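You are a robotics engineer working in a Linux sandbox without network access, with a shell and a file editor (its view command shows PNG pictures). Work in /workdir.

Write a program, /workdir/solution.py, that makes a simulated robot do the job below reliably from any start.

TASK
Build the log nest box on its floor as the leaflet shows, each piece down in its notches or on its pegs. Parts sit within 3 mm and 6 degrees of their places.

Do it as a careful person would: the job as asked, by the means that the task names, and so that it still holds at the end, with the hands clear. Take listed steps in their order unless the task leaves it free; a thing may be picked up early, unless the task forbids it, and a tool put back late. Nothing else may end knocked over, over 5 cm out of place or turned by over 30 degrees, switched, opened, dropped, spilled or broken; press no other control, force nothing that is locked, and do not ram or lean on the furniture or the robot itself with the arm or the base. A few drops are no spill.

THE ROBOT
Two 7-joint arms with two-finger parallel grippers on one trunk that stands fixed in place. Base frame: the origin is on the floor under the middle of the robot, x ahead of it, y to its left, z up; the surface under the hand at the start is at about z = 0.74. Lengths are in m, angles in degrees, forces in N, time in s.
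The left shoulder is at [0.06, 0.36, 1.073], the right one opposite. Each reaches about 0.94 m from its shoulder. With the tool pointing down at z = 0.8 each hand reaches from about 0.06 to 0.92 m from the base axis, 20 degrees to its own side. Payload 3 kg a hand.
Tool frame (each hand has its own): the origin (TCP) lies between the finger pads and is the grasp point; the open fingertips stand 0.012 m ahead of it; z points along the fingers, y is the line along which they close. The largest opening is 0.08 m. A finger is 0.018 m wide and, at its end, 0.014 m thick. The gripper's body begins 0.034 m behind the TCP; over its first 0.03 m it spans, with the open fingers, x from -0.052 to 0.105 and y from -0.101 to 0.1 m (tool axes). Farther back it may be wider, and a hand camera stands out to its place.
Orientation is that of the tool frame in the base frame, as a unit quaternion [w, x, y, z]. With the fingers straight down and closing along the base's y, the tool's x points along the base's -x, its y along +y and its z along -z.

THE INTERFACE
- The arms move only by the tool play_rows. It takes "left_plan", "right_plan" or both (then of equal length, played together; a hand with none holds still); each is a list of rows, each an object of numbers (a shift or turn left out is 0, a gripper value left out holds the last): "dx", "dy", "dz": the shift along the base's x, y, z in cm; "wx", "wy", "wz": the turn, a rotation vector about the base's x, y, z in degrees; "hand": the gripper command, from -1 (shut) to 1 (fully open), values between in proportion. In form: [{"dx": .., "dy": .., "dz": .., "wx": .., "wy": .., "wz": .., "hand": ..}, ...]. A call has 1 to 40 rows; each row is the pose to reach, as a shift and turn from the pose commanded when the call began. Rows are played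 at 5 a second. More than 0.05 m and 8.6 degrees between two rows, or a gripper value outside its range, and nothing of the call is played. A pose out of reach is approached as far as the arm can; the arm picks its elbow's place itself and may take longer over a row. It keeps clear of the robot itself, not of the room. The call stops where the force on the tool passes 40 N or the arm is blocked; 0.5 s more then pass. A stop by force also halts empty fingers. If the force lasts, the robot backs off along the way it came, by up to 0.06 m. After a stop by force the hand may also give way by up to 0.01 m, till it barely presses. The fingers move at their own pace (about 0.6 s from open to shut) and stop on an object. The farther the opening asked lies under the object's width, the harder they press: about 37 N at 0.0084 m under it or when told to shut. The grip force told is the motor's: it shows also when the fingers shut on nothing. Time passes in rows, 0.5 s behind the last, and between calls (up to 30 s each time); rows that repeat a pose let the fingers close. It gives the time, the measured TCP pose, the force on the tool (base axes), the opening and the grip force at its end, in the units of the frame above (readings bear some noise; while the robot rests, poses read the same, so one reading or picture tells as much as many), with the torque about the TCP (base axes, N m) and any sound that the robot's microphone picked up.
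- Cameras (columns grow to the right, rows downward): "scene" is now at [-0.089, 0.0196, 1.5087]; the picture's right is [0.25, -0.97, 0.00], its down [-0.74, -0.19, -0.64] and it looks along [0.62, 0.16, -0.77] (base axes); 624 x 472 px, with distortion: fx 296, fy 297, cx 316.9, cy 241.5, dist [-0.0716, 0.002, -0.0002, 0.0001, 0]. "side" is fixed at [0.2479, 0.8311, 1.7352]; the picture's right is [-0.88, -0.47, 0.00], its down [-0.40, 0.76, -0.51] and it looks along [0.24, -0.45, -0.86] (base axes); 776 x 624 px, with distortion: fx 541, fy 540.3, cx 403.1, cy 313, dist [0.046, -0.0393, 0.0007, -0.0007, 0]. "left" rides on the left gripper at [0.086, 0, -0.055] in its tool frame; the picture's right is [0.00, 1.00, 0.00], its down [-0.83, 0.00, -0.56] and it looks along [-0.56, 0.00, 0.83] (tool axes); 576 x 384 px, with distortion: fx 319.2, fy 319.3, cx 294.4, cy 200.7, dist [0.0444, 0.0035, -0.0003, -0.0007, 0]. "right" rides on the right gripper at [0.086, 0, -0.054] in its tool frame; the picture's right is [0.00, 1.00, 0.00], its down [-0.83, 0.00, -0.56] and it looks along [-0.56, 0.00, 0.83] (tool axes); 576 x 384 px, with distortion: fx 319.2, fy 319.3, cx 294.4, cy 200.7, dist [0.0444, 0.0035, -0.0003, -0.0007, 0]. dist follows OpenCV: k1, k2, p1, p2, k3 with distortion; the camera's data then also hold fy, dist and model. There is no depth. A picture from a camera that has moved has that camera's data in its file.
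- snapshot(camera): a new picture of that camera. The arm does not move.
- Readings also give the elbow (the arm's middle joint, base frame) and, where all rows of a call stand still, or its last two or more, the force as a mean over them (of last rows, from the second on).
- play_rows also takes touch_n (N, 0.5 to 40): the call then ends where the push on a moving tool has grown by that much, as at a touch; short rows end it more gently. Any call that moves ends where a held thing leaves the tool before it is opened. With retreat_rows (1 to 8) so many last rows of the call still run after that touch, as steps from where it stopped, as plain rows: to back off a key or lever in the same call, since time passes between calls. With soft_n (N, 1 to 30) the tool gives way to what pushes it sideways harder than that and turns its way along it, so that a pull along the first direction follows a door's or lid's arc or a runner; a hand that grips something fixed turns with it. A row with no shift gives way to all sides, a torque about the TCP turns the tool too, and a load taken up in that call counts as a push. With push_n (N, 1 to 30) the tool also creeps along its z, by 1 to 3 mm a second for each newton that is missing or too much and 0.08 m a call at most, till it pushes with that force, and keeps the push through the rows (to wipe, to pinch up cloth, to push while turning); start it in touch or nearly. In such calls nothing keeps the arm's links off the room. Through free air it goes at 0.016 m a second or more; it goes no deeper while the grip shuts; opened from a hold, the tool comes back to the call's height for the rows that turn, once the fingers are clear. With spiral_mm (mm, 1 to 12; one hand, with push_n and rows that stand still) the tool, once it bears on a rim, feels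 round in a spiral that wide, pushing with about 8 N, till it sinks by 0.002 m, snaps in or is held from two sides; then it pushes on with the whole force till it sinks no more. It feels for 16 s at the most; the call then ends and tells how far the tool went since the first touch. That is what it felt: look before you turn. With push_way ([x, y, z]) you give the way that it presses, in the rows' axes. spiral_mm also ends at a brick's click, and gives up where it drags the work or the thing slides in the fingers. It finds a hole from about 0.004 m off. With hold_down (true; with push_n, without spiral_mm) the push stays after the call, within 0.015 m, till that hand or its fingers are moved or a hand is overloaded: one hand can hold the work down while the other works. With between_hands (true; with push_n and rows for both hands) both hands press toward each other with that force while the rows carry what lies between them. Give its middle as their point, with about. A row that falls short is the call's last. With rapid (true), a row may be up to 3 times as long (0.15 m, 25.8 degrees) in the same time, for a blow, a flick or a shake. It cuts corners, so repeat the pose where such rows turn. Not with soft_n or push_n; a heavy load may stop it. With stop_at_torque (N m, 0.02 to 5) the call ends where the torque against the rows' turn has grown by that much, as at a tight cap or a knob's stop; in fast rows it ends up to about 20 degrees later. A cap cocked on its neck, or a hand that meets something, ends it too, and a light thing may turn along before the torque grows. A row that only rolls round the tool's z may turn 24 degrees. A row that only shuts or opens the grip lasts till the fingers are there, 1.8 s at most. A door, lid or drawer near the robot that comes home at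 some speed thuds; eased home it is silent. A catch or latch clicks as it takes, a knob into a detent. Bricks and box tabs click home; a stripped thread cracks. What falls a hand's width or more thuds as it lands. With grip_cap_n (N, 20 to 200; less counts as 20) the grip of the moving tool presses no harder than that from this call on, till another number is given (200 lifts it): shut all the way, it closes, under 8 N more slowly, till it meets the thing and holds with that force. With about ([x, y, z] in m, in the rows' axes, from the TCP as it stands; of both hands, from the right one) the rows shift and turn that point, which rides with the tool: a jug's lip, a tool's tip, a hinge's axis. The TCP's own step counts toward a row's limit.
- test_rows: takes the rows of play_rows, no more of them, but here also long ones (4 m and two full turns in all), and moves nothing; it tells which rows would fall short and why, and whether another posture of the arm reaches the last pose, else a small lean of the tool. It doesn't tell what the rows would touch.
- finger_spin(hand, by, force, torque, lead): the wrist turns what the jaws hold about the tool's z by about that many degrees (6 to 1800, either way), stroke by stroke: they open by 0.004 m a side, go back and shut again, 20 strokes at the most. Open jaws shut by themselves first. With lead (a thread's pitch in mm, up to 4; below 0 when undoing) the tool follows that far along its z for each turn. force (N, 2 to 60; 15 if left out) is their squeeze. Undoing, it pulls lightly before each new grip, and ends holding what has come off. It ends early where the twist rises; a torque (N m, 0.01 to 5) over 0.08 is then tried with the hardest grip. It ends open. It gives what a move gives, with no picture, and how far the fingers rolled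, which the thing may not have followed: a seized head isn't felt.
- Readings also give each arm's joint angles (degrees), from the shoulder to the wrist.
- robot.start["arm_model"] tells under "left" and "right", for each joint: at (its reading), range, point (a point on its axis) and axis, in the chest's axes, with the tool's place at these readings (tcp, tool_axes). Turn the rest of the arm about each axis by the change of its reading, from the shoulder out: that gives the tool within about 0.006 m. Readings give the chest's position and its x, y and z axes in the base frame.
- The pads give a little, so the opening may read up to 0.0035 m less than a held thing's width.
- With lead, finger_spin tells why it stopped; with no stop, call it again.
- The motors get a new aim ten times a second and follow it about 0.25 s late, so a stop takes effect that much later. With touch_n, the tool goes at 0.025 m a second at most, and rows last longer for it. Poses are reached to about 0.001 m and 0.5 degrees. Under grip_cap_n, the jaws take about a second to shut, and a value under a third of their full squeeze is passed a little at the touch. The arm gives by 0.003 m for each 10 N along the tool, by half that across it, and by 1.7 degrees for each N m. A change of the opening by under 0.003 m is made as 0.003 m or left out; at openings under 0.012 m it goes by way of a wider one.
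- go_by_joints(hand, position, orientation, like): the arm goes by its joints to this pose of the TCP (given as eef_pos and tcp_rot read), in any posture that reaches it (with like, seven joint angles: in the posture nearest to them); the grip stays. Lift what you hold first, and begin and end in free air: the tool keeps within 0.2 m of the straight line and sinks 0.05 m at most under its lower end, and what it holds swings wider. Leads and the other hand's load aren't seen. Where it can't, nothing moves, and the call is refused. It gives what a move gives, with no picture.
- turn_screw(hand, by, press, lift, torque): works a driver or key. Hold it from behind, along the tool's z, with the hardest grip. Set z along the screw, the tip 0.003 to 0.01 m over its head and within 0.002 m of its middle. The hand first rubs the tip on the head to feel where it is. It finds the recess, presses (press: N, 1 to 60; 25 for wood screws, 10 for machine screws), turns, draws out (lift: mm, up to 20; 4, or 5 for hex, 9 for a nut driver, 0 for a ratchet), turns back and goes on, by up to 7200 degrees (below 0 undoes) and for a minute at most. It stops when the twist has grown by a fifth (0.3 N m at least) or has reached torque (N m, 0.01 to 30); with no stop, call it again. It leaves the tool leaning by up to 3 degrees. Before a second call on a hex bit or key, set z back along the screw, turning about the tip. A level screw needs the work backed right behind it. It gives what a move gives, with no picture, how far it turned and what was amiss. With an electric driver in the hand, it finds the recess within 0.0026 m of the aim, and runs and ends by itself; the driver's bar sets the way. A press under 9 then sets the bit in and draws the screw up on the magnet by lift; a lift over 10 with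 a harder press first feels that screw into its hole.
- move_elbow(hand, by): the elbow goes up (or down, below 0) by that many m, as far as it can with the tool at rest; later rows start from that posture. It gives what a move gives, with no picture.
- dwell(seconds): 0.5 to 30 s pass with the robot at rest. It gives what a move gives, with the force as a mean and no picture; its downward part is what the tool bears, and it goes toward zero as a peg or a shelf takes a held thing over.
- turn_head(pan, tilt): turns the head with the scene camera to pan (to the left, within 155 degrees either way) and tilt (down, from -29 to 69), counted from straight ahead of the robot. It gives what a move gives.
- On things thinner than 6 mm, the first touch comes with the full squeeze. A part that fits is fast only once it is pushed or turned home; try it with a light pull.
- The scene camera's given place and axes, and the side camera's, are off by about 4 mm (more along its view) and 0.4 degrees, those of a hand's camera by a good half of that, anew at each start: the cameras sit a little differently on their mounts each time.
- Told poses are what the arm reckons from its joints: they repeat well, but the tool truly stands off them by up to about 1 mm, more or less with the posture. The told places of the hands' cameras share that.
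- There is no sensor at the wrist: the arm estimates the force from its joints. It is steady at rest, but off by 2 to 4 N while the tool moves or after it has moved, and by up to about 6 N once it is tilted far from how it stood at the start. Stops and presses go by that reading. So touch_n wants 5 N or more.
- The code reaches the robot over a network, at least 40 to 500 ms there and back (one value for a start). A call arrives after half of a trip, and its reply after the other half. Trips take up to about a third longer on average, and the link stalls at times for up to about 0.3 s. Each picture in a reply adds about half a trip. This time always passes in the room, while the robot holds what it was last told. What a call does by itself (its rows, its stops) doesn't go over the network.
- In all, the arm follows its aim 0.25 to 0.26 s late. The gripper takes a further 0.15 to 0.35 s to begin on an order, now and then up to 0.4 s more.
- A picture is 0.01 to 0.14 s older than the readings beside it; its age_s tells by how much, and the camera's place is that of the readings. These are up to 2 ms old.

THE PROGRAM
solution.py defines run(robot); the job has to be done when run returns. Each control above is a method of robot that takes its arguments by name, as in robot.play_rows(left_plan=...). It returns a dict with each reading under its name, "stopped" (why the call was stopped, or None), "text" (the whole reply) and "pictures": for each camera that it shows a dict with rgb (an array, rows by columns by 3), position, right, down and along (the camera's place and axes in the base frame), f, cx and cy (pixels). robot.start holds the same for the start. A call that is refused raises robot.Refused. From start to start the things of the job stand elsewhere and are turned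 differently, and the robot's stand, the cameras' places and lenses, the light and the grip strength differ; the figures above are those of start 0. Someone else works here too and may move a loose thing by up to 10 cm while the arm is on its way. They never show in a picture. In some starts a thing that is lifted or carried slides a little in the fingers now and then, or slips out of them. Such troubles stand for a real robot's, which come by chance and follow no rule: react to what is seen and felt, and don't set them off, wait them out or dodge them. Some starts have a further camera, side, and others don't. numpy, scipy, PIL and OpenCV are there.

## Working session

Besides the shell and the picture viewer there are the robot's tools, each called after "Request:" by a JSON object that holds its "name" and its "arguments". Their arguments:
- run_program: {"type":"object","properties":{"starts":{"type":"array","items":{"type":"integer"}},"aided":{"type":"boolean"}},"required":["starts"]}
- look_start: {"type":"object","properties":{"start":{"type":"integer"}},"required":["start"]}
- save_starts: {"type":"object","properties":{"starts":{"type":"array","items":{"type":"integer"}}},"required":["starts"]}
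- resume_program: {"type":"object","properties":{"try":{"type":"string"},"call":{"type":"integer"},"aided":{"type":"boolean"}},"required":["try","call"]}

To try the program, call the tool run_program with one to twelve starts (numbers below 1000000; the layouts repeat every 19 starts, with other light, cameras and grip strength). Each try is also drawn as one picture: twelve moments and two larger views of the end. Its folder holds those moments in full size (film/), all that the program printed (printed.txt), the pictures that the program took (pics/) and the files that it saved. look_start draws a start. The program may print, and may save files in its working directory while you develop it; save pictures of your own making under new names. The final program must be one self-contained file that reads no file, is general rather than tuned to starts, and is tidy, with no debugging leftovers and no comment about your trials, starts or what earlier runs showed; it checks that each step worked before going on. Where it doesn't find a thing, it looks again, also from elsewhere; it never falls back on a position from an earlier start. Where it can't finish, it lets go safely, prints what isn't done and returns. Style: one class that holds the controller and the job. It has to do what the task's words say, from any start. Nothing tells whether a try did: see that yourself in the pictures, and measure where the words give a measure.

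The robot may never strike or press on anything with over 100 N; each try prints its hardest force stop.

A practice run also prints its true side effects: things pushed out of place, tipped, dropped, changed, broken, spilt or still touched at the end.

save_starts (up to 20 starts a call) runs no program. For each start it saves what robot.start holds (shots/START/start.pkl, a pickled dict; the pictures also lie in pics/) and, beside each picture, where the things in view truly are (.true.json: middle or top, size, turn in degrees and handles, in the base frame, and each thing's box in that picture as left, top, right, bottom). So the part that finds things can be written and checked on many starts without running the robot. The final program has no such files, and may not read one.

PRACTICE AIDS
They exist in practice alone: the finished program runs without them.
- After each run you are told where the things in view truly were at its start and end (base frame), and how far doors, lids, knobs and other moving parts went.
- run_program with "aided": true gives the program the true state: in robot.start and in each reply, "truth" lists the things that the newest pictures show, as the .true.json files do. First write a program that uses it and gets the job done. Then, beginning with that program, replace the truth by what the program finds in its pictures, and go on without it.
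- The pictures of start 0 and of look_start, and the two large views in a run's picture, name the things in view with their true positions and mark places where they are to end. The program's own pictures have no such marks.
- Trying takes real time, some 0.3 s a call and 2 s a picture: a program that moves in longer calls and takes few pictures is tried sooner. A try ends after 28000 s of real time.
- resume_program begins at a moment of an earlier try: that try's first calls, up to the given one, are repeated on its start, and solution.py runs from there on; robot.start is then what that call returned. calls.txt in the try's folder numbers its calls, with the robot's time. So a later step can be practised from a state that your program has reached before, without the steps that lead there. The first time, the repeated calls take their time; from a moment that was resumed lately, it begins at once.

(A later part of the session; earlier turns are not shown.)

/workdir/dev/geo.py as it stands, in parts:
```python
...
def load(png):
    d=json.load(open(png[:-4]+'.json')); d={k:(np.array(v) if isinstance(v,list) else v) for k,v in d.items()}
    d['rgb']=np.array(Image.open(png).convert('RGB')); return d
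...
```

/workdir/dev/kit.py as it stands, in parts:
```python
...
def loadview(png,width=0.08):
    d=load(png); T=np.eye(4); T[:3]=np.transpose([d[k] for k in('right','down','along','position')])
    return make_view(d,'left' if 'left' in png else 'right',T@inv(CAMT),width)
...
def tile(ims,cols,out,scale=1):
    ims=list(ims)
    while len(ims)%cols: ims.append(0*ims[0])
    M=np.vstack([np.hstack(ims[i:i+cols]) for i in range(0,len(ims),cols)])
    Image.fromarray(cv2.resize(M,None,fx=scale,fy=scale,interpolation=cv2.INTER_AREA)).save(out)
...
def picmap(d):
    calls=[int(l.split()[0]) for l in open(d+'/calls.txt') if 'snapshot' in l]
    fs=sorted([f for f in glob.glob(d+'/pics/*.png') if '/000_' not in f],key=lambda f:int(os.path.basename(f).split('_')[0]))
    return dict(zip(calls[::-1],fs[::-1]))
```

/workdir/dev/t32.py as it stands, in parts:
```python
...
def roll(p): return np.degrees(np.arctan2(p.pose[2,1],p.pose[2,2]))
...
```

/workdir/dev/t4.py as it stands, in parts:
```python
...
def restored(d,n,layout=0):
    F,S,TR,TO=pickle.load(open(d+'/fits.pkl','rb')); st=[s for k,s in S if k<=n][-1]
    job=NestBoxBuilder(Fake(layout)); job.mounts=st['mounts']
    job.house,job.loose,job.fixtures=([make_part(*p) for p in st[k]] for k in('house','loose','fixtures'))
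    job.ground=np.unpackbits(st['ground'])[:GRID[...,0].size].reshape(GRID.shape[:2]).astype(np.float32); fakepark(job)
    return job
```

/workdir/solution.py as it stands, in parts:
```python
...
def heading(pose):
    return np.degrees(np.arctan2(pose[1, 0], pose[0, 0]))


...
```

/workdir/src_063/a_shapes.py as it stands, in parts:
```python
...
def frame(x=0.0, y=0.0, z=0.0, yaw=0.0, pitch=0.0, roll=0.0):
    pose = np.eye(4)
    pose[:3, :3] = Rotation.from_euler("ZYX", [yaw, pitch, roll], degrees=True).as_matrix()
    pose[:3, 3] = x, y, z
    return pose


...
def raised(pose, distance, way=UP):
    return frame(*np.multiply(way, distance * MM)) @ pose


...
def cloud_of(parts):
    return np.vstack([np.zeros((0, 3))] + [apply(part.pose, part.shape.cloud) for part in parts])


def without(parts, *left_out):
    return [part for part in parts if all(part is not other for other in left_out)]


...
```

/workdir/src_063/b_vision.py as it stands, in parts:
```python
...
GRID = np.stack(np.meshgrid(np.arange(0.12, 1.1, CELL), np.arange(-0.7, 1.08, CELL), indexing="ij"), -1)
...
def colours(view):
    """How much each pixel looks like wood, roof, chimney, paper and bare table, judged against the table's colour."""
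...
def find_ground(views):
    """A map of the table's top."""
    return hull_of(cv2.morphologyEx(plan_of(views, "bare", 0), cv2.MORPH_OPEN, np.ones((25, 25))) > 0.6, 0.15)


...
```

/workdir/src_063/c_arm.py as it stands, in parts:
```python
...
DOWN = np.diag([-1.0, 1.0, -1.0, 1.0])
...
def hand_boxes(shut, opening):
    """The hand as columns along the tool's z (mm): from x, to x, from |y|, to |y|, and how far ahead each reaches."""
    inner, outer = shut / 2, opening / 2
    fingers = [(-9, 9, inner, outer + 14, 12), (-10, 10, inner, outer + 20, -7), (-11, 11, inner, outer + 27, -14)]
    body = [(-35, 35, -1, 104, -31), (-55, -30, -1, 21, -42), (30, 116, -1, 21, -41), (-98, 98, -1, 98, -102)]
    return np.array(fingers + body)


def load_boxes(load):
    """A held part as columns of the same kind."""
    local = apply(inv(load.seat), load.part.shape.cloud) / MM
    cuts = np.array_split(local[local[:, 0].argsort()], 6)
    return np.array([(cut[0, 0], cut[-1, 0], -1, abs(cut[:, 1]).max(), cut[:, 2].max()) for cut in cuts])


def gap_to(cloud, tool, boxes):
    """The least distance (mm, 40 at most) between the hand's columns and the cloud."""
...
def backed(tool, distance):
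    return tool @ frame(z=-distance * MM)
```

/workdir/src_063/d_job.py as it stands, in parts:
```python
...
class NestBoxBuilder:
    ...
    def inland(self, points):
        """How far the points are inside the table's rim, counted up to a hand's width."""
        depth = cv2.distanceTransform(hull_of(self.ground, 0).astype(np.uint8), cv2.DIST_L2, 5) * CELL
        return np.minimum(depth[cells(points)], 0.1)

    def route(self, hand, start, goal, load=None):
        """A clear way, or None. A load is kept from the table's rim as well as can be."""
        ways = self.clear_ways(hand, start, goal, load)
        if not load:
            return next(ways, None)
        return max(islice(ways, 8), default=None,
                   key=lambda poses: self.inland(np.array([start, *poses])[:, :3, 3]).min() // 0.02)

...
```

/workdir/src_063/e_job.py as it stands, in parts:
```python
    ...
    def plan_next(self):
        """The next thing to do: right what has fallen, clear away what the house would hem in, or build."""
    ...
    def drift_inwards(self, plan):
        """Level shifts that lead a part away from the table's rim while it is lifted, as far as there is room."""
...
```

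View /workdir/runs/063_start183/film.png

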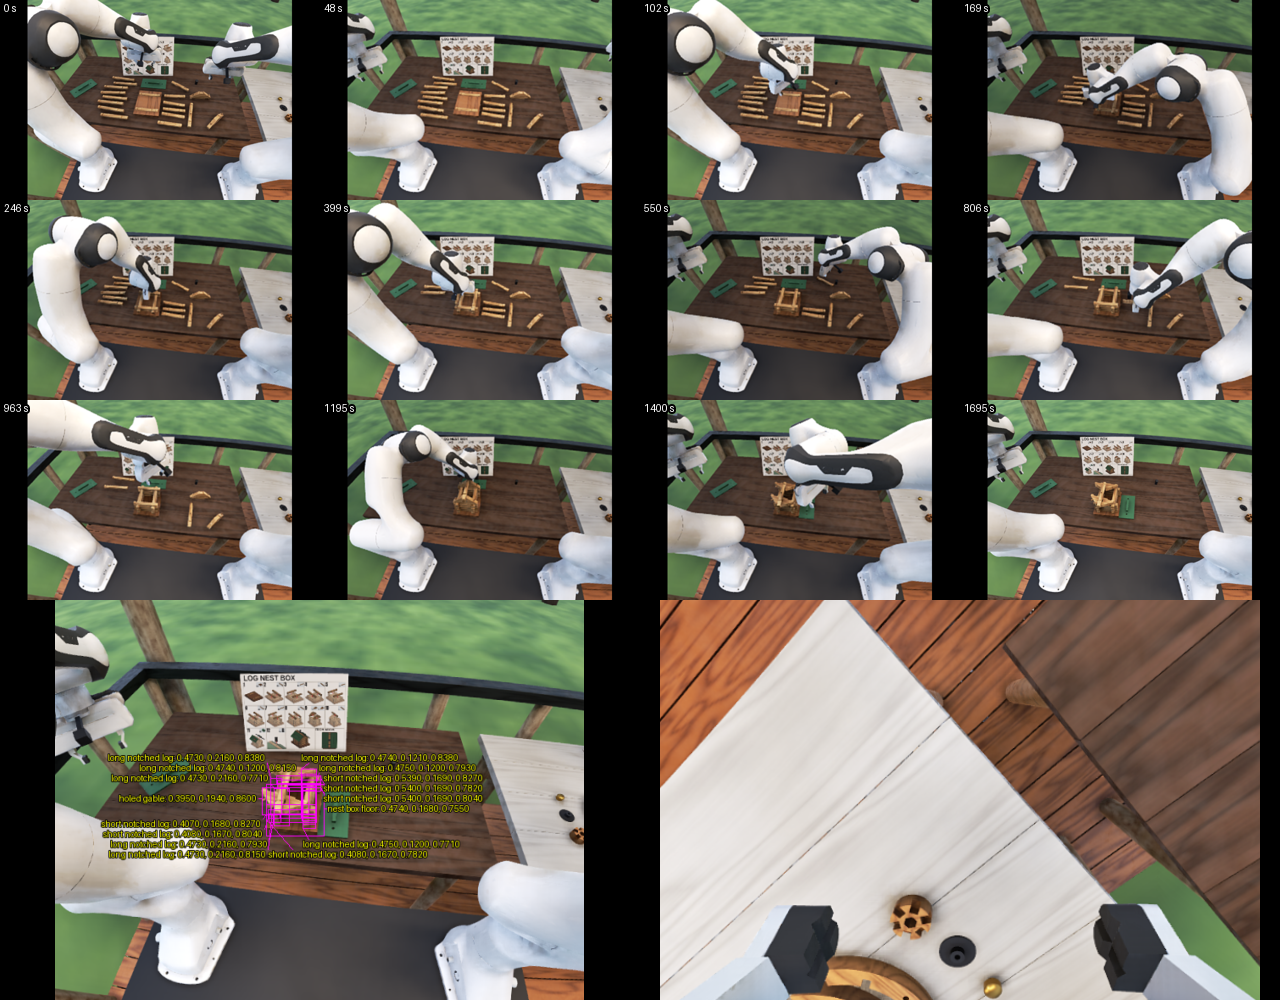

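```bash
cd /workdir && cp final_056.py solution.py && cat dev/t56.py dev/t57.py && ls runs/063_start183/pics | wc -l && ls runs/063_start183/pics | tail -150 | grep png | tr '\n' ' '
```

```text
# hook-free run: list pictures with the tool's place, marking those after which a survey begins
from kit import *
d=sys.argv[1]; PM=picmap(d); a,b=int(sys.argv[2]),int(sys.argv[3])
for n in sorted(PM):
    if a<=n<=b:
        v=loadview(PM[n]); T=v.told@inv(CAMT); print(n,v.hand[0],T[:3,3].round(3),'yaw %.0f'%heading(T@DOWN),end=' | ')
from kit import *
d=sys.argv[1]; PM=picmap(d); ims=[]
for n in map(int,sys.argv[2:]):
    im=load(PM[n])['rgb'].copy(); cv2.putText(im,str(n),(8,22),0,.7,(255,255,255),2); ims.append(im)
tile(ims,3,'v/a.png',.9)
548
649_right.png 651_right.png 653_right.png 655_right.png 657_right.png 660_left.png 662_left.png 664_left.png 666_left.png 668_left.png 670_left.png 672_left.png 676_right.png 678_right.png 681_right.png 683_right.png 685_right.png 687_right.png 689_right.png 693_left.png 695_left.png 697_left.png 699_left.png 701_left.png 703_left.png 705_left.png 708_right.png 710_right.png 712_right.png 714_right.png 716_right.png 719_right.png 721_right.png 724_left.png 726_left.png 728_left.png 730_left.png 732_left.png 734_left.png 736_left.png 739_right.png 741_right.png 743_right.png 745_right.png 747_right.png 749_right.png 751_right.png 755_left.png 757_left.png 759_left.png 761_left.png 763_left.png 765_left.png 767_left.png 771_right.png 773_right.png 775_right.png 777_right.png 779_right.png 781_right.png 783_right.png 787_left.png 789_left.png 791_left.png 793_left.png 795_left.png 798_left.png 800_left.png 803_right.png 805_right.png 807_right.png 809_right.png 811_right.png 813_right.png 815_right.png 
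```

```bash
cd /workdir && grep -n "def picmap" -A12 dev/kit.py; python dev/t56.py runs/063_start183 520 640; echo; sed -n 540,625p runs/063_start183/calls.txt | tr '\n' ';'
```

```text
27:def picmap(d):
28-    calls=[int(l.split()[0]) for l in open(d+'/calls.txt') if 'snapshot' in l]
29-    fs=sorted([f for f in glob.glob(d+'/pics/*.png') if '/000_' not in f],key=lambda f:int(os.path.basename(f).split('_')[0]))
30-    return dict(zip(calls[::-1],fs[::-1]))
522 l [0.459 0.059 0.939] yaw 0 | 524 l [0.461 0.089 0.901] yaw 1 | 527 l [0.461 0.083 0.909] yaw 0 | 530 l [0.461 0.085 0.905] yaw -0 | 533 l [0.461 0.082 0.908] yaw -0 | 536 l [0.461 0.085 0.906] yaw -0 | 540 l [0.46  0.047 0.955] yaw -0 | 542 l [0.342 0.614 1.079] yaw 42 | 544 l [0.44  0.359 1.079] yaw 0 | 546 l [0.337 0.071 1.08 ] yaw -46 | 548 l [ 0.616 -0.016  1.08 ] yaw -34 | 550 l [0.715 0.219 1.08 ] yaw -12 | 552 l [0.719 0.475 1.08 ] yaw 10 | 554 l [0.628 0.714 1.079] yaw 32 | 557 r [ 0.341 -0.617  1.08 ] yaw -42 | 559 r [ 0.439 -0.362  1.081] yaw -0 | 561 r [ 0.338 -0.074  1.08 ] yaw 46 | 563 r [0.615 0.012 1.08 ] yaw 34 | 565 r [ 0.715 -0.222  1.081] yaw 12 | 567 r [ 0.72  -0.478  1.08 ] yaw -10 | 569 r [ 0.628 -0.717  1.081] yaw -32 | 572 l [0.367 0.582 1.08 ] yaw 36 | 574 l [0.437 0.32  1.079] yaw -6 | 576 l [0.306 0.044 1.079] yaw -52 | 578 l [ 0.573 -0.071  1.08 ] yaw -40 | 580 l [0.696 0.152 1.081] yaw -18 | 582 l [0.728 0.406 1.08 ] yaw 4 | 584 l [0.661 0.653 1.08 ] yaw 26 | 587 r [ 0.367 -0.585  1.08 ] yaw -36 | 589 r [ 0.437 -0.322  1.081] yaw 6 | 591 r [ 0.306 -0.047  1.08 ] yaw 52 | 593 r [0.573 0.069 1.08 ] yaw 40 | 595 r [ 0.697 -0.154  1.08 ] yaw 18 | 597 r [ 0.728 -0.408  1.081] yaw -4 | 599 r [ 0.661 -0.656  1.081] yaw -26 | 602 l [0.389 0.55  1.08 ] yaw 30 | 604 l [0.431 0.281 1.08 ] yaw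 -12 | 606 l [0.272 0.02  1.079] yaw -58 | 608 l [ 0.526 -0.123  1.08 ] yaw -46 | 610 l [0.672 0.086 1.081] yaw -24 | 612 l [0.729 0.336 1.08 ] yaw -2 | 614 l [0.69  0.589 1.08 ] yaw 20 | 618 r [ 0.389 -0.552  1.08 ] yaw -30 | 620 r [ 0.432 -0.283  1.081] yaw 12 | 622 r [ 0.271 -0.023  1.08 ] yaw 58 | 624 r [0.525 0.121 1.079] yaw 46 | 626 r [ 0.672 -0.088  1.081] yaw 24 | 628 r [ 0.729 -0.338  1.08 ] yaw 2 | 630 r [ 0.69  -0.59   1.081] yaw -20 | 634 l [0.342 0.614 1.08 ] yaw 42 | 636 l [0.439 0.36  1.08 ] yaw 0 | 638 l [0.337 0.071 1.08 ] yaw -46 | 640 l [ 0.616 -0.015  1.079] yaw -34 | 
540 1239.6 s snapshot;541 1244.5 s play_rows;542 1244.7 s snapshot;543 1247.2 s play_rows;544 1247.4 s snapshot;545 1250.1 s play_rows;546 1250.4 s snapshot;547 1253.2 s play_rows;548 1253.5 s snapshot;549 1256.1 s play_rows;550 1256.4 s snapshot;551 1259.1 s play_rows;552 1259.3 s snapshot;553 1262.0 s play_rows;554 1262.3 s snapshot;555 1265.2 s play_rows;556 1266.3 s play_rows;557 1266.6 s snapshot;558 1269.1 s play_rows;559 1269.3 s snapshot;560 1272.0 s play_rows;561 1272.3 s snapshot;562 1275.0 s play_rows;563 1275.2 s snapshot;564 1278.0 s play_rows;565 1278.2 s snapshot;566 1280.9 s play_rows;567 1281.1 s snapshot;568 1283.9 s play_rows;569 1284.1 s snapshot;570 1306.2 s play_rows;571 1307.4 s play_rows;572 1307.7 s snapshot;573 1310.3 s play_rows;574 1310.5 s snapshot;575 1313.2 s play_rows;576 1313.5 s snapshot;577 1316.2 s play_rows;578 1316.4 s snapshot;579 1319.0 s play_rows;580 1319.3 s snapshot;581 1322.0 s play_rows;582 1322.2 s snapshot;583 1324.9 s play_rows;584 1325.2 s snapshot;585 1328.1 s play_rows;586 1329.2 s play_rows;587 1329.6 s snapshot;588 1332.2 s play_rows;589 1332.4 s snapshot;590 1335.2 s play_rows;591 1335.4 s snapshot;592 1338.3 s play_rows;593 1338.5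 s snapshot;594 1341.2 s play_rows;595 1341.4 s snapshot;596 1343.9 s play_rows;597 1344.2 s snapshot;598 1346.9 s play_rows;599 1347.1 s snapshot;600 1369.3 s play_rows;601 1370.7 s play_rows;602 1371.0 s snapshot;603 1373.5 s play_rows;604 1373.7 s snapshot;605 1376.5 s play_rows;606 1376.8 s snapshot;607 1379.6 s play_rows;608 1379.9 s snapshot;609 1382.5 s play_rows;610 1382.8 s snapshot;611 1385.3 s play_rows;612 1385.5 s snapshot;613 1388.2 s play_rows;614 1388.4 s snapshot;615 1391.5 s play_rows;616 1393.1 s go_by_joints;617 1394.6 s play_rows;618 1394.8 s snapshot;619 1397.3 s play_rows;620 1397.6 s snapshot;621 1400.3 s play_rows;622 1400.6 s snapshot;623 1403.4 s play_rows;624 1403.7 s snapshot;625 1407.0 s play_rows;
```

```bash
cd /workdir && python dev/t56.py runs/063_start183 478 522; echo; sed -n 505,541p runs/063_start183/calls.txt | tr '\n' ';'; python dev/t57.py runs/063_start183 $(grep snapshot runs/063_start183/calls.txt | awk '$1>=505 && $1<=546{print $1}')
```

```text
481 r [ 0.573 -0.201  0.881] yaw 96 | 487 r [0.537 0.168 0.959] yaw 91 | 489 r [0.538 0.166 0.913] yaw 91 | 493 r [0.539 0.167 0.98 ] yaw 91 | 496 l [0.492 0.242 1.099] yaw -105 | 498 l [0.425 0.101 1.1  ] yaw 55 | 501 l [ 0.391 -0.125  0.846] yaw -5 | 507 l [0.454 0.166 0.974] yaw 1 | 509 l [0.456 0.167 0.925] yaw 0 | 513 l [0.455 0.167 0.995] yaw 0 | 516 l [0.672 0.174 0.849] yaw -89 | 522 l [0.459 0.059 0.939] yaw 0 | 
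505 1169.0 s play_rows;506 1171.9 s play_rows;507 1172.1 s snapshot;508 1175.7 s play_rows;509 1176.0 s snapshot;510 1180.0 s play_rows;511 1182.2 s play_rows;512 1184.5 s play_rows;513 1184.8 s snapshot;514 1186.1 s test_rows;515 1189.9 s play_rows;516 1190.2 s snapshot;517 1194.8 s play_rows;518 1196.6 s play_rows;519 1198.4 s play_rows;520 1200.9 s play_rows;521 1205.6 s play_rows;522 1205.9 s snapshot;523 1209.2 s play_rows;524 1209.4 s snapshot;525 1212.8 s play_rows;526 1214.0 s play_rows;527 1214.2 s snapshot;528 1218.2 s play_rows;529 1219.3 s play_rows;530 1219.6 s snapshot;531 1223.6 s play_rows;532 1224.8 s play_rows;533 1225.1 s snapshot;534 1229.2 s play_rows;535 1230.3 s play_rows;536 1230.6 s snapshot;537 1234.8 s play_rows;538 1237.0 s play_rows;539 1239.3 s play_rows;540 1239.6 s snapshot;541 1244.5 s play_rows;
```

View /workdir/v/a.png

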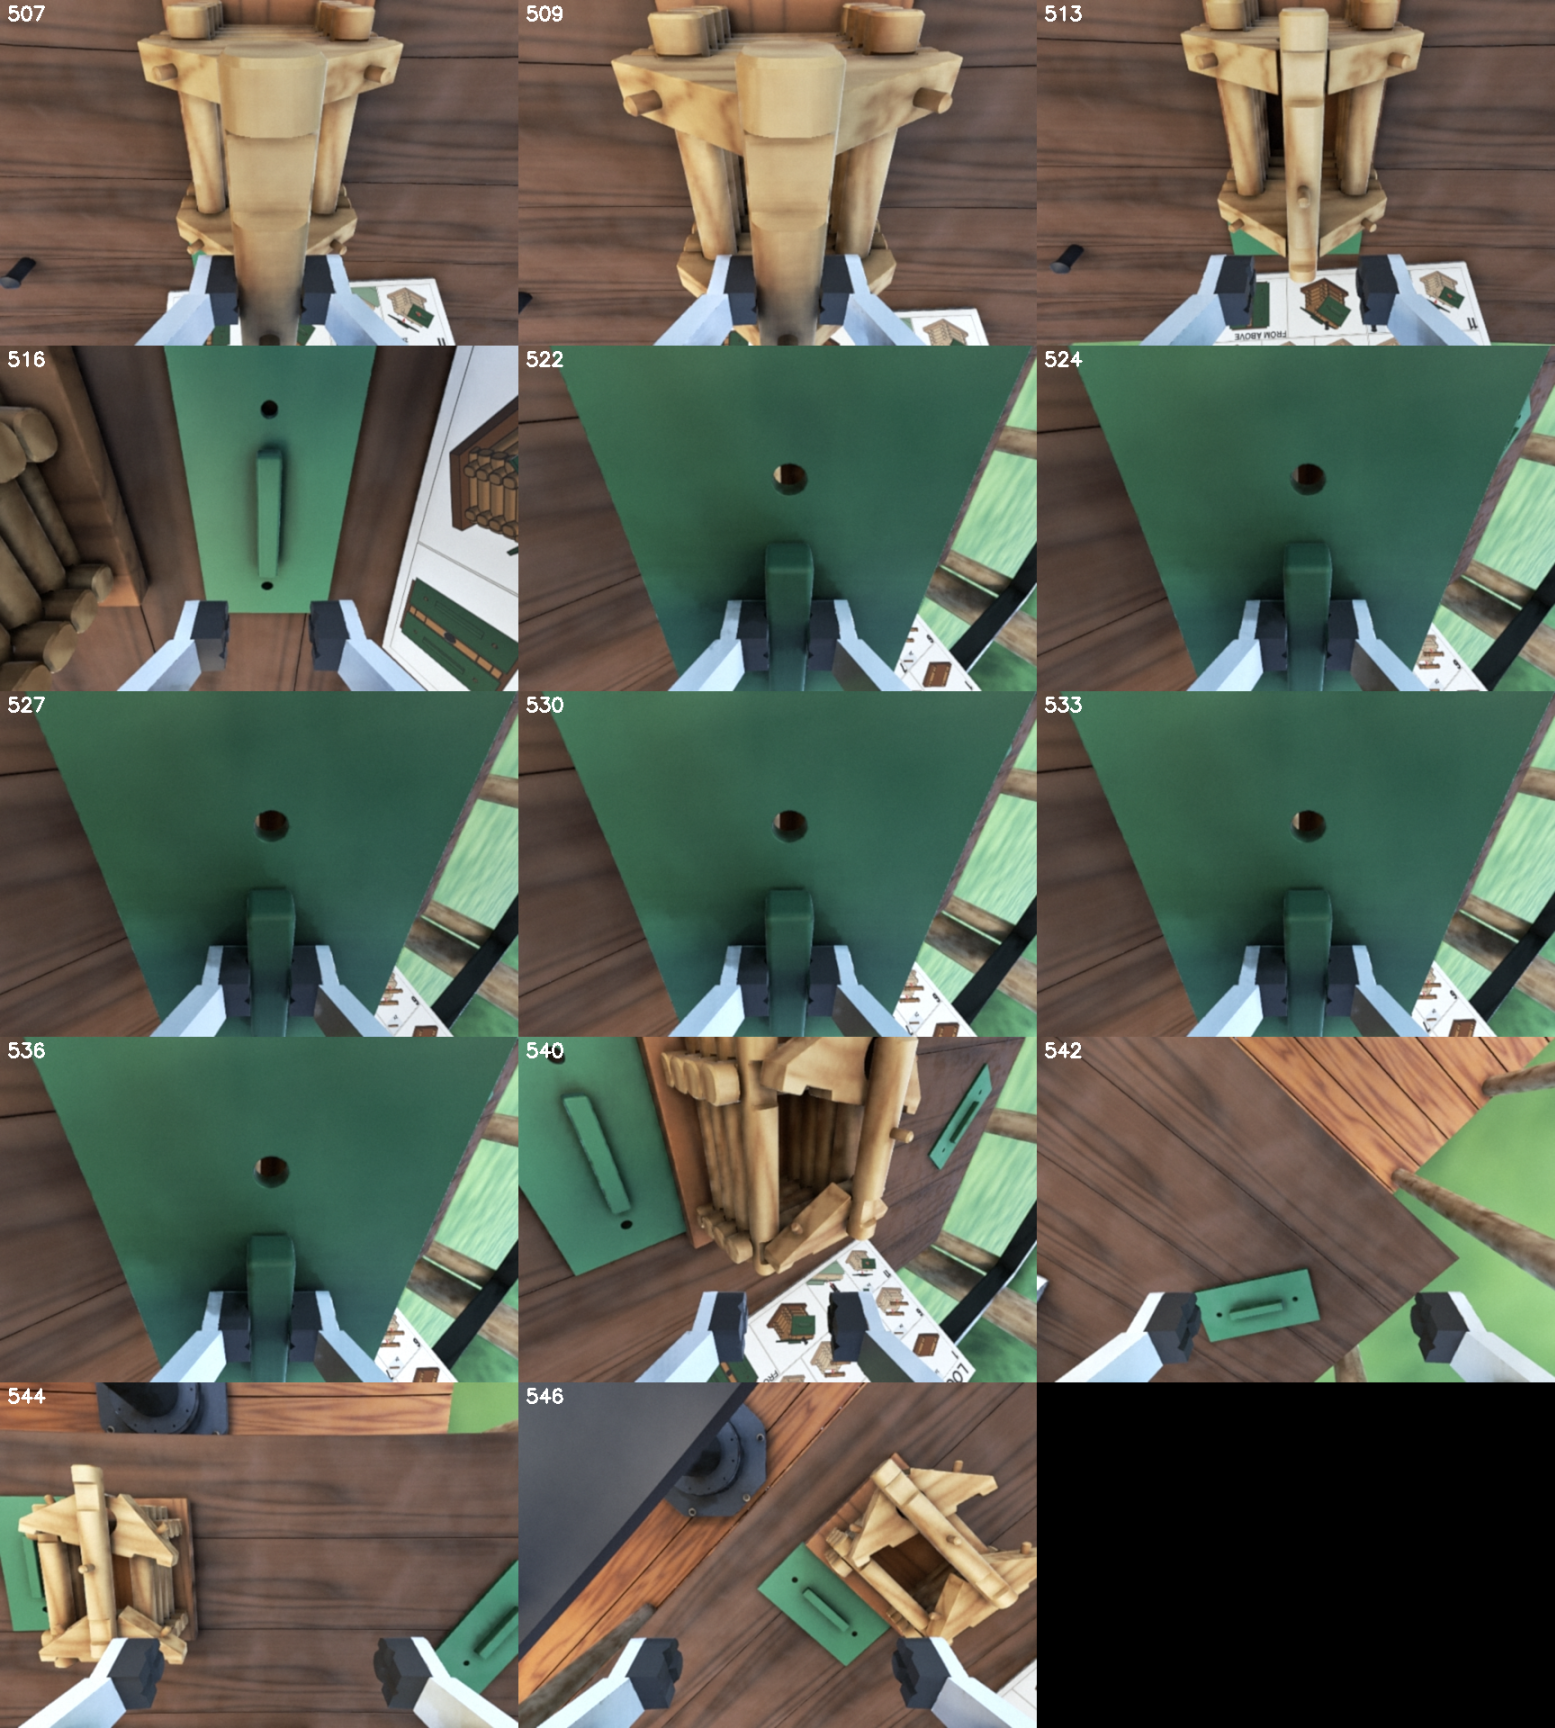

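```bash
cd /workdir && cat > dev/peek.py <<'EOF'
def run(robot):
    r = robot.start
    print({k: r[k] for k in r if k.startswith('left_') or k in ('stopped','time')})
    print(r.get('text','')[:600])
    for cam in ('scene','side','left','right'):
        try: robot.snapshot(camera=cam)
        except Exception as e: print(cam, e)
EOF
cp dev/peek.py solution.py
python - <<'EOF'
import sys; sys.path.insert(0,'dev')
for s in (184,186,187,188,61,185):
    d=f'runs/063_start{s}'; L=[l.split() for l in open(d+'/calls.txt')]
    # first survey after the start: find long gaps
    print(s,' '.join(f"{l[0]}:{l[3][:4]}@{float(l[1]):.0f}" for l in L[36:100]))
EOF
```

```text
184 37:snap@83 38:play@88 39:snap@88 40:test@96 41:play@98 42:snap@98 43:play@103 44:play@104 45:play@106 46:play@108 47:play@114 48:snap@115 49:play@118 50:snap@118 51:play@122 52:play@123 53:play@126 54:snap@126 55:test@128 56:play@134 57:snap@135 58:play@139 59:play@141 60:play@142 61:play@145 62:play@151 63:snap@151 64:play@155 65:snap@155 66:play@158 67:play@160 68:play@162 69:snap@162 70:test@167 71:play@172 72:snap@173 73:play@177 74:play@179 75:play@180 76:play@182 77:play@184 78:play@188 79:snap@188 80:play@190 81:snap@190 82:play@193 83:snap@193 84:play@196 85:snap@196 86:play@198 87:snap@198 88:play@201 89:snap@201 90:play@204 91:snap@204 92:play@206 93:play@207 94:snap@207 95:play@210 96:snap@210 97:play@212 98:snap@212 99:play@215 100:snap@215
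186 37:snap@80 38:play@86 39:snap@86 40:test@93 41:play@95 42:snap@95 43:play@100 44:play@101 45:play@103 46:play@105 47:play@110 48:snap@110 49:play@113 50:snap@113 51:play@117 52:play@118 53:play@120 54:snap@120 55:test@124 56:play@127 57:snap@128 58:play@132 59:play@134 60:play@135 61:play@137 62:play@139 63:play@144 64:snap@144 65:play@146 66:snap@146 67:play@149 68:snap@149 69:play@152 70:snap@152 71:play@154 72:snap@154 73:play@157 74:snap@157 75:play@159 76:snap@159 77:play@162 78:go_b@163 79:play@164 80:snap@164 81:play@167 82:snap@167 83:play@170 84:snap@170 85:play@172 86:snap@172 87:play@175 88:snap@175 89:play@177 90:snap@177 91:play@180 92:snap@180 93:play@202 94:test@202 95:play@206 96:snap@207 97:play@211 98:play@212 99:play@214 100:play@216
187 37:snap@87 38:play@92 39:snap@93 40:test@101 41:play@106 42:snap@106 43:play@111 44:play@113 45:play@115 46:play@117 47:play@121 48:snap@121 49:play@124 50:snap@124 51:play@128 52:play@130 53:play@132 54:snap@133 55:play@140 56:test@140 57:play@143 58:snap@144 59:play@148 60:play@150 61:play@152 62:play@154 63:play@158 64:snap@158 65:play@162 66:snap@162 67:play@166 68:play@168 69:play@170 70:snap@170 71:test@174 72:play@177 73:snap@177 74:play@182 75:play@184 76:play@185 77:play@187 78:play@190 79:play@195 80:snap@196 81:play@198 82:snap@198 83:play@201 84:snap@201 85:play@204 86:snap@204 87:play@207 88:snap@207 89:play@210 90:snap@210 91:play@213 92:snap@213 93:play@216 94:play@217 95:snap@217 96:play@220 97:snap@220 98:play@222 99:snap@223 100:play@226
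188 37:snap@77 38:play@82 39:snap@82 40:test@90 41:play@92 42:snap@92 43:play@96 44:play@98 45:play@99 46:play@101 47:play@105 48:snap@105 49:play@108 50:snap@108 51:play@111 52:play@113 53:play@115 54:snap@115 55:test@118 56:play@122 57:snap@122 58:play@126 59:play@128 60:play@129 61:play@131 62:play@133 63:play@137 64:snap@137 65:play@139 66:snap@139 67:play@142 68:snap@142 69:play@144 70:snap@144 71:play@146 72:snap@147 73:play@149 74:snap@149 75:play@151 76:snap@151 77:play@154 78:play@155 79:snap@155 80:play@157 81:snap@157 82:play@159 83:snap@159 84:play@162 85:snap@162 86:play@164 87:snap@164 88:play@167 89:snap@167 90:play@170 91:snap@170 92:play@193 93:test@193 94:play@196 95:snap@196 96:play@201 97:play@202 98:play@204 99:play@206 100:play@209
61 37:snap@78 38:play@83 39:snap@83 40:test@90 41:play@92 42:snap@93 43:play@97 44:play@99 45:play@100 46:play@102 47:play@104 48:snap@104 49:play@108 50:snap@108 51:play@112 52:play@113 53:play@115 54:snap@115 55:test@118 56:play@122 57:snap@122 58:play@126 59:play@128 60:play@130 61:play@132 62:play@135 63:snap@135 64:play@138 65:snap@138 66:play@142 67:play@144 68:play@146 69:snap@146 70:play@153 71:test@153 72:play@158 73:snap@158 74:play@163 75:play@164 76:play@166 77:play@168 78:play@170 79:snap@170 80:play@174 81:snap@174 82:play@177 83:play@179 84:play@181 85:snap@181 86:play@190 87:test@190 88:play@195 89:snap@195 90:play@200 91:play@201 92:play@203 93:play@204 94:play@206 95:play@212 96:snap@212 97:play@214 98:snap@214 99:play@216 100:snap@216
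185 37:snap@81 38:play@87 39:snap@87 40:play@97 41:test@98 42:play@106 43:snap@106 44:play@111 45:play@113 46:play@115 47:play@117 48:play@119 49:snap@120 50:play@123 51:snap@123 52:play@127 53:play@128 54:play@130 55:snap@131 56:test@134 57:play@136 58:snap@136 59:play@141 60:play@142 61:play@144 62:play@146 63:play@149 64:snap@149 65:play@152 66:snap@152 67:test@153 68:play@158 69:snap@158 70:play@160 71:play@165 72:play@166 73:play@169 74:snap@169 75:play@172 76:go_b@174 77:play@175 78:snap@175 79:play@178 80:snap@178 81:play@180 82:snap@180 83:play@183 84:snap@183 85:play@186 86:snap@186 87:play@188 88:snap@189 89:play@191 90:snap@191 91:play@194 92:play@195 93:snap@195 94:play@198 95:snap@198 96:play@201 97:snap@201 98:play@204 99:snap@204 100:play@206
```

Request:
{"name": "resume_program", "arguments": {"try": "063_start183", "call": 521}}

```text
start 183: the program ran to its end; ended at 1207 s after 4 calls; force stops 0; side effects: nest roof is still touched; picture: runs/064_start183/film.png
truly, at the start (base frame, m): nest box floor middle [0.474, 0.168, 0.755], turned -179.0 degrees; long notched log middle [0.338, 0.372, 0.751], turned -91.0 degrees; long notched log middle [0.391, 0.416, 0.751], turned -94.0 degrees; short notched log middle [0.326, 0.006, 0.751], turned -92.0 degrees; short notched log middle [0.391, -0.011, 0.751], turned -94.0 degrees; long notched log middle [0.445, 0.437, 0.751], turned -90.0 degrees; long notched log middle [0.49, 0.418, 0.751], turned -90.0 degrees; short notched log middle [0.435, -0.015, 0.751], turned -90.0 degrees; short notched log middle [0.485, -0.011, 0.751], turned -95.0 degrees; long notched log middle [0.537, 0.45, 0.751], turned -85.0 degrees; long notched log middle [0.594, 0.445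, 0.751], turned -88.0 degrees; short notched log middle [0.665, -0.047, 0.751], turned 61.0 degrees; short notched log middle [0.557, -0.011, 0.751], turned -85.0 degrees; long notched log middle [0.64, 0.384, 0.751], turned -88.0 degrees; long notched log middle [0.693, 0.416, 0.751], turned -94.0 degrees; holed gable middle [0.383, -0.287, 0.771], turned 46.0 degrees
truly, at the end (base frame, m): nest box floor middle [0.474, 0.168, 0.755], turned -179.0 degrees; long notched log middle [0.473, 0.216, 0.771], turned -179.0 degrees; long notched log middle [0.475, 0.12, 0.771], turned 1.0 degrees; short notched log middle [0.54, 0.169, 0.782], turned -89.0 degrees; short notched log middle [0.408, 0.167, 0.827], turned -89.0 degrees; long notched log middle [0.473, 0.216, 0.793], turned 1.0 degrees; long notched log middle [0.475, 0.12, 0.793], turned -179.0 degrees; short notched log middle [0.54, 0.168, 0.827], turned -89.0 degrees; short notched log middle [0.408, 0.166, 0.804], turned -89.0 degrees; long notched log middle [0.474, 0.119, 0.815], turned -179.0 degrees; long notched log middle [0.474, 0.12, 0.838], turned -179.0 degrees; short notched log middle [0.54, 0.169, 0.804], turned 91.0 degrees; short notched log middle [0.408, 0.167, 0.782], turned -89.0 degrees; long notched log middle [0.473, 0.215, 0.815], turned 1.0 degrees; long notched log middle [0.473, 0.216, 0.838], turned 1.0 degrees; holed gable middle [0.381, 0.167, 0.86], turned -177.0 degrees
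{'stopped': None, 'time': 1205.6, 'left_eef_pos': [0.4595, 0.0598, 0.9391], 'left_tcp_rot': [-0.002, -0.004, 0.946, 0.325], 'left_force': [1.9, 0.4, 1.2], 'left_moment': [-0.3, 0.23, 0.22], 'left_width': 0.0134, 'left_gripper_force': 36.6, 'left_joint angles': [23.7, 19.2, 24.0, 114.7, -31.8, 81.0, 63.7], 'left_elbow': [0.2068, 0.259, 1.3471]}
time: 1205.6
left_eef_pos: [0.4595, 0.0598, 0.9391]
left_tcp_rot: [-0.002, -0.004, 0.946, 0.325]
left_force: [1.9, 0.4, 1.2]
left_moment: [-0.3, 0.23, 0.22]
left_width: 0.0134
left_gripper_force: 36.6
left_joint angles: [23.7, 19.2, 24.0, 114.7, -31.8, 81.0, 63.7]
left_elbow: [0.2068, 0.259, 1.3471]
right_eef_pos: [0.3427, -0.6143, 1.0798]
right_tcp_rot: [-0.13, 0.352, 0.926, 0.048]
right_force: [1.2, 0.1, 0.0]
right_moment: [-0.06, 0.17, 0.17]
right_width: 0.0799
right_gripper_force: 0.1
right_joint angles: [-22.1, -20.7, -18.1, 135.8, -5.5, 80.1, 5.2]
right_elbow: [0.0151, -0.369, 1.3962]
le
```

```bash
cd /workdir && cp final_056.py solution.py && ls runs/064_start183/pics && python - <<'EOF'
import sys; sys.path.insert(0,'dev')
from kit import *
fs=sorted(glob.glob('runs/064_start183/pics/*.png'))
ims=[]
for f in fs:
    im=load(f)['rgb']
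    if 'scene' in f: im=cv2.resize(im[120:320,170:470],(576,384),interpolation=cv2.INTER_CUBIC)
    else: im=cv2.resize(im,(576,384))
    ims.append(im)
tile(ims,2,'v/a.png',1)
for d in ['runs/054_start145']:
    S=pickle.load(open(d+'/fits.pkl','rb'))[1]; s=S[0][1]
    for k in ('house','loose','fixtures'):
        for kind,p in s[k]:
            if kind in('floor','roof','leaflet'): print(kind,p[:3,3].round(3),round(heading(p)))
EOF
```

```text
579_scene.json
579_scene.png
580_side.json
580_side.png
581_left.json
581_left.png
582_right.json
582_right.png
floor [0.473 0.169 0.74 ] 1
roof [0.675 0.162 0.74 ] 91
roof [0.565 0.713 0.741] 145
leaflet [0.765 0.228 0.74 ] 6
```

View /workdir/v/a.png

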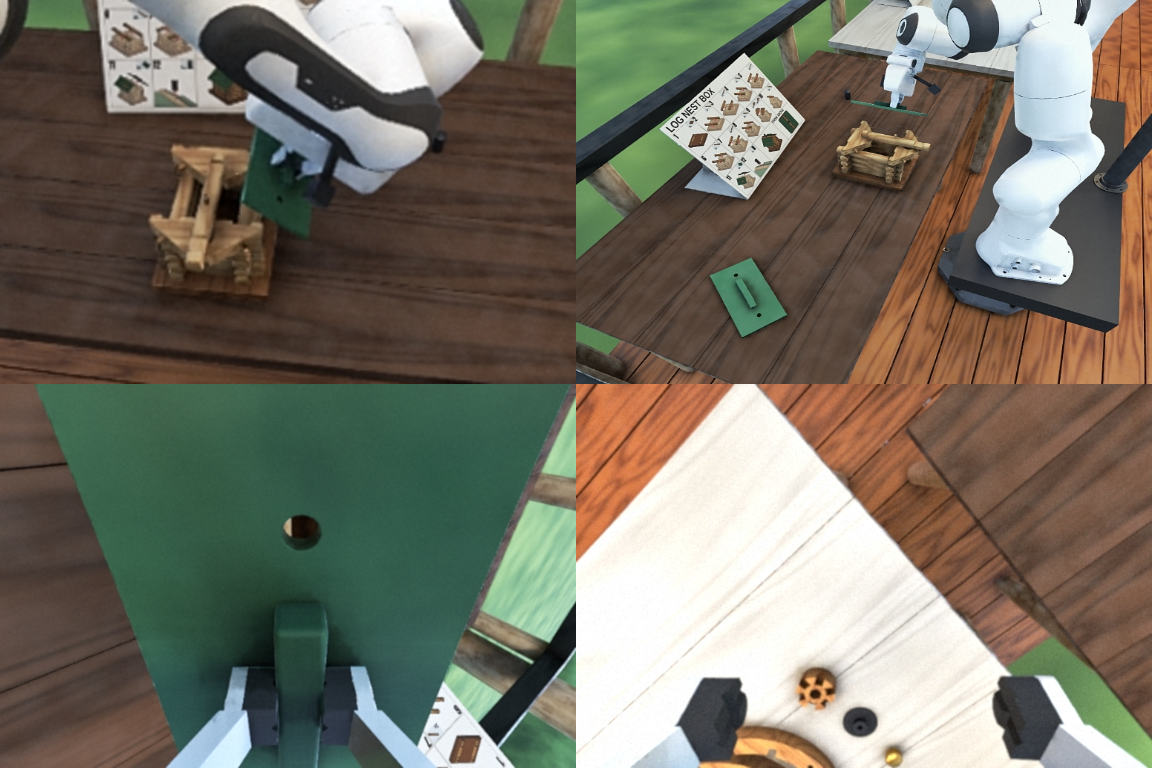

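```bash
cd /workdir && cat > dev/t61.py <<'EOF'
from t4 import *
np.set_printoptions(precision=3,suppress=True,linewidth=200)
def put(job,h,T): job.readings[h+'_eef_pos']=T[:3,3]; job.readings[h+'_tcp_rot']=np.roll(Rotation.from_matrix(T[:3,:3]).as_quat(),1)
d='runs/054_start145'; S=pickle.load(open(d+'/fits.pkl','rb'))[1]
n=[k for k,s in S if len(s['house'])==18][0]; job=restored(d,n)
if len(sys.argv)>1:
    PM=picmap('runs/063_start183'); ks=sorted(PM)
    for k0 in map(int,sys.argv[1:]):
        views=[loadview(PM[k]) for k in [k for k in ks if k>=k0][:14]]
        for v in views: v.colours=colours(v)
        job.ground=find_ground(views); g=GRID[job.ground>0]; print(k0,'table',g.min(0),g.max(0),'inland',job.inland(np.array([[.675,.165,0]])))
plan=job.plan_next(); h=plan.hand; T=plan.start@plan.grip; print(h,T[:3,3],heading(T@DOWN),(plan.goal@plan.grip)[:3,3])
job.loose=without(job.loose,plan.part); put(job,h,T); plan.part.pose=plan.start
dr=job.drift_inwards(plan); print('drift',dr)
L=frame(*(np.zeros(3)+(dr[-1] if np.ndim(dr) else 0)))@backed(T,90); Gl=raised(plan.goal@plan.grip,70,plan.up)
R=job.route(h,L,Gl,plan); cloud=cloud_of(job.house); boxes=np.vstack([hand_boxes(0,50),load_boxes(plan)])
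print(len(R))
for p in [L]+R: print(p[:3,3],'%.0f'%heading(p@DOWN),'%.1f'%gap_to(cloud,p,boxes),'%.1f'%gap_to(cloud_of(job.fixtures),p,boxes))
EOF
python dev/t61.py; python dev/t56.py runs/063_start183 0 20; echo;  python dev/t56.py runs/063_start183 330 420
```

```text
left [0.674 0.178 0.76 ] -88.74625593807225 [0.459 0.103 0.883]
drift 0
18
[0.674 0.178 0.85 ] -89 3.5 38.2
[0.674 0.178 0.89 ] -89 10.6 40.0
[0.674 0.178 0.93 ] -89 40.0 40.0
[0.674 0.178 0.97 ] -89 40.0 40.0
[0.66  0.165 0.97 ] -82 40.0 40.0
[0.645 0.153 0.97 ] -76 33.0 40.0
[0.631 0.142 0.97 ] -70 30.6 40.0
[0.616 0.132 0.97 ] -63 26.6 40.0
[0.6   0.122 0.97 ] -57 24.6 40.0
[0.585 0.112 0.97 ] -50 25.3 40.0
[0.57  0.104 0.97 ] -44 29.3 40.0
[0.554 0.096 0.97 ] -37 26.1 40.0
[0.538 0.088 0.97 ] -31 36.4 40.0
[0.523 0.081 0.97 ] -25 40.0 40.0
[0.507 0.075 0.97 ] -18 40.0 40.0
[0.491 0.07  0.97 ] -12 40.0 40.0
[0.476 0.065 0.97 ] -5 40.0 40.0
[0.46 0.06 0.97] 1 40.0 40.0
[0.46  0.06  0.938] 1 40.0 40.0
3 l [0.342 0.614 1.08 ] yaw 42 | 5 l [0.44  0.359 1.08 ] yaw 0 | 7 l [0.337 0.072 1.079] yaw -46 | 9 l [ 0.615 -0.015  1.08 ] yaw -34 | 11 l [0.715 0.219 1.08 ] yaw -12 | 13 l [0.72  0.475 1.079] yaw 10 | 15 l [0.628 0.714 1.08 ] yaw 32 | 18 r [ 0.342 -0.617  1.08 ] yaw -42 | 20 r [ 0.44  -0.362  1.08 ] yaw -0 | 
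335 r [0.405 0.163 0.902] yaw 91 | 337 r [0.406 0.161 0.854] yaw 91 | 341 r [0.406 0.16  0.921] yaw 91 | 344 r [ 0.43  -0.02   0.847] yaw 90 | 350 r [ 0.477 -0.055  0.828] yaw -0 | 355 r [ 0.474 -0.064  0.845] yaw -1 | 359 l [ 0.477 -0.052  0.846] yaw -1 | 367 l [0.341 0.614 1.079] yaw 42 | 369 l [0.44  0.359 1.08 ] yaw -0 | 371 l [0.337 0.072 1.079] yaw -46 | 373 l [ 0.615 -0.015  1.08 ] yaw -34 | 375 l [0.715 0.22  1.081] yaw -12 | 377 l [0.719 0.475 1.08 ] yaw 10 | 379 l [0.628 0.714 1.08 ] yaw 32 | 382 r [ 0.342 -0.616  1.08 ] yaw -42 | 384 r [ 0.44  -0.362  1.08 ] yaw 0 | 386 r [ 0.337 -0.074  1.08 ] yaw 46 | 388 r [0.615 0.013 1.08 ] yaw 34 | 390 r [ 0.715 -0.222  1.081] yaw 12 | 392 r [ 0.719 -0.478  1.08 ] yaw -10 | 394 r [ 0.628 -0.716  1.081] yaw -32 | 397 r [ 0.456 -0.058  0.846] yaw 7 | 403 r [0.537 0.142 0.902] yaw 91 | 405 r [0.538 0.144 0.852] yaw 91 | 409 r [0.538 0.143 0.92 ] yaw 91 | 412 l [0.492 0.243 1.038] yaw -105 | 414 l [0.425 0.101 1.037] yaw 55 | 417 l [0.593 0.426 0.846] yaw 92 | 
```

```bash
cd /workdir && python dev/t61.py 367 | head -32; cp dev/peek.py solution.py
```

```text
367 table [ 0.278 -0.586] [0.996 0.908] inland [0.1]
left [0.674 0.178 0.76 ] -88.74625593807225 [0.459 0.103 0.883]
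drift 0
18
[0.674 0.178 0.85 ] -89 3.5 38.2
[0.674 0.178 0.89 ] -89 10.6 40.0
[0.674 0.178 0.93 ] -89 40.0 40.0
[0.674 0.178 0.97 ] -89 40.0 40.0
[0.66  0.165 0.97 ] -82 40.0 40.0
[0.645 0.153 0.97 ] -76 33.0 40.0
[0.631 0.142 0.97 ] -70 30.6 40.0
[0.616 0.132 0.97 ] -63 26.6 40.0
[0.6   0.122 0.97 ] -57 24.6 40.0
[0.585 0.112 0.97 ] -50 25.3 40.0
[0.57  0.104 0.97 ] -44 29.3 40.0
[0.554 0.096 0.97 ] -37 26.1 40.0
[0.538 0.088 0.97 ] -31 36.4 40.0
[0.523 0.081 0.97 ] -25 40.0 40.0
[0.507 0.075 0.97 ] -18 40.0 40.0
[0.491 0.07  0.97 ] -12 40.0 40.0
[0.476 0.065 0.97 ] -5 40.0 40.0
[0.46 0.06 0.97] 1 40.0 40.0
[0.46  0.06  0.938] 1 40.0 40.0
```

Request:
{"name": "resume_program", "arguments": {"try": "063_start183", "call": 520}}

```text
start 183: the program ran to its end; ended at 1203 s after 4 calls; force stops 0; side effects: nest roof is still touched; picture: runs/065_start183/film.png
truly, at the start (base frame, m): nest box floor middle [0.474, 0.168, 0.755], turned -179.0 degrees; long notched log middle [0.338, 0.372, 0.751], turned -91.0 degrees; long notched log middle [0.391, 0.416, 0.751], turned -94.0 degrees; short notched log middle [0.326, 0.006, 0.751], turned -92.0 degrees; short notched log middle [0.391, -0.011, 0.751], turned -94.0 degrees; long notched log middle [0.445, 0.437, 0.751], turned -90.0 degrees; long notched log middle [0.49, 0.418, 0.751], turned -90.0 degrees; short notched log middle [0.435, -0.015, 0.751], turned -90.0 degrees; short notched log middle [0.485, -0.011, 0.751], turned -95.0 degrees; long notched log middle [0.537, 0.45, 0.751], turned -85.0 degrees; long notched log middle [0.594, 0.445, 0.751], turned -88.0 degrees; short notched log middle [0.665, -0.047, 0.751], turned 61.0 degrees; short notched log middle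 [0.557, -0.011, 0.751], turned -85.0 degrees; long notched log middle [0.64, 0.384, 0.751], turned -88.0 degrees; long notched log middle [0.693, 0.416, 0.751], turned -94.0 degrees; holed gable middle [0.383, -0.287, 0.771], turned 46.0 degrees
truly, at the end (base frame, m): nest box floor middle [0.474, 0.168, 0.755], turned -179.0 degrees; long notched log middle [0.473, 0.216, 0.771], turned -179.0 degrees; long notched log middle [0.475, 0.12, 0.771], turned 1.0 degrees; short notched log middle [0.54, 0.169, 0.782], turned -89.0 degrees; short notched log middle [0.408, 0.167, 0.827], turned -89.0 degrees; long notched log middle [0.473, 0.216, 0.793], turned 1.0 degrees; long notched log middle [0.475, 0.12, 0.793], turned -179.0 degrees; short notched log middle [0.54, 0.168, 0.827], turned -89.0 degrees; short notched log middle [0.408, 0.166, 0.804], turned -89.0 degrees; long notched log middle [0.474, 0.119, 0.815], turned -179.0 degrees; long notched log middle [0.474, 0.12, 0.838], turned -179.0 degrees; short notched log middle [0.54, 0.169, 0.804], turned 91.0 degrees; short notched log middle [0.408, 0.167, 0.782], turned -89.0 degrees; long notched log middle [0.473, 0.215, 0.815], turned 1.0 degrees; long notched log middle [0.473, 0.216, 0.838], turned 1.0 degrees; holed gable middle [0.408, 0.167, 0.869], turned 1.0 degrees
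{'stopped': None, 'time': 1200.9, 'left_eef_pos': [0.6733, 0.1737, 0.8507], 'left_tcp_rot': [-0.002, 0.7, 0.714, 0.001], 'left_force': [0.1, -0.1, -0.2], 'left_moment': [-0.04, 0.13, 0.0], 'left_width': 0.0134, 'left_gripper_force': 36.6, 'left_joint angles': [-9.7, 36.8, 28.9, 105.5, -24.8, 44.1, -56.4], 'left_elbow': [0.3098, 0.363, 1.2831]}
time: 1200.9
left_eef_pos: [0.6733, 0.1737, 0.8507]
left_tcp_rot: [-0.002, 0.7, 0.714, 0.001]
left_force: [0.1, -0.1, -0.2]
left_moment: [-0.04, 0.13, 0.0]
left_width: 0.0134
left_gripper_force: 36.6
left_joint angles: [-9.7, 36.8, 28.9, 105.5, -24.8, 44.1, -56.4]
left_elbow: [0.3098, 0.363, 1.2831]
right_eef_pos: [0.3427, -0.6142, 1.0798]
right_tcp_rot: [-0.13, 0.352, 0.926, 0.048]
right_force: [1.6, 0.0, -0.1]
right_moment: [-0.01, 0.21, 0.16]
right_width: 0.0799
right_gripper_force: 0.1
right_joint angles: [-22.1, -20.7, -18.1, 135.8, -5.5, 80.1, 5.2]
right_elbow: [0.0151, -0.369, 1.3962]
l
```

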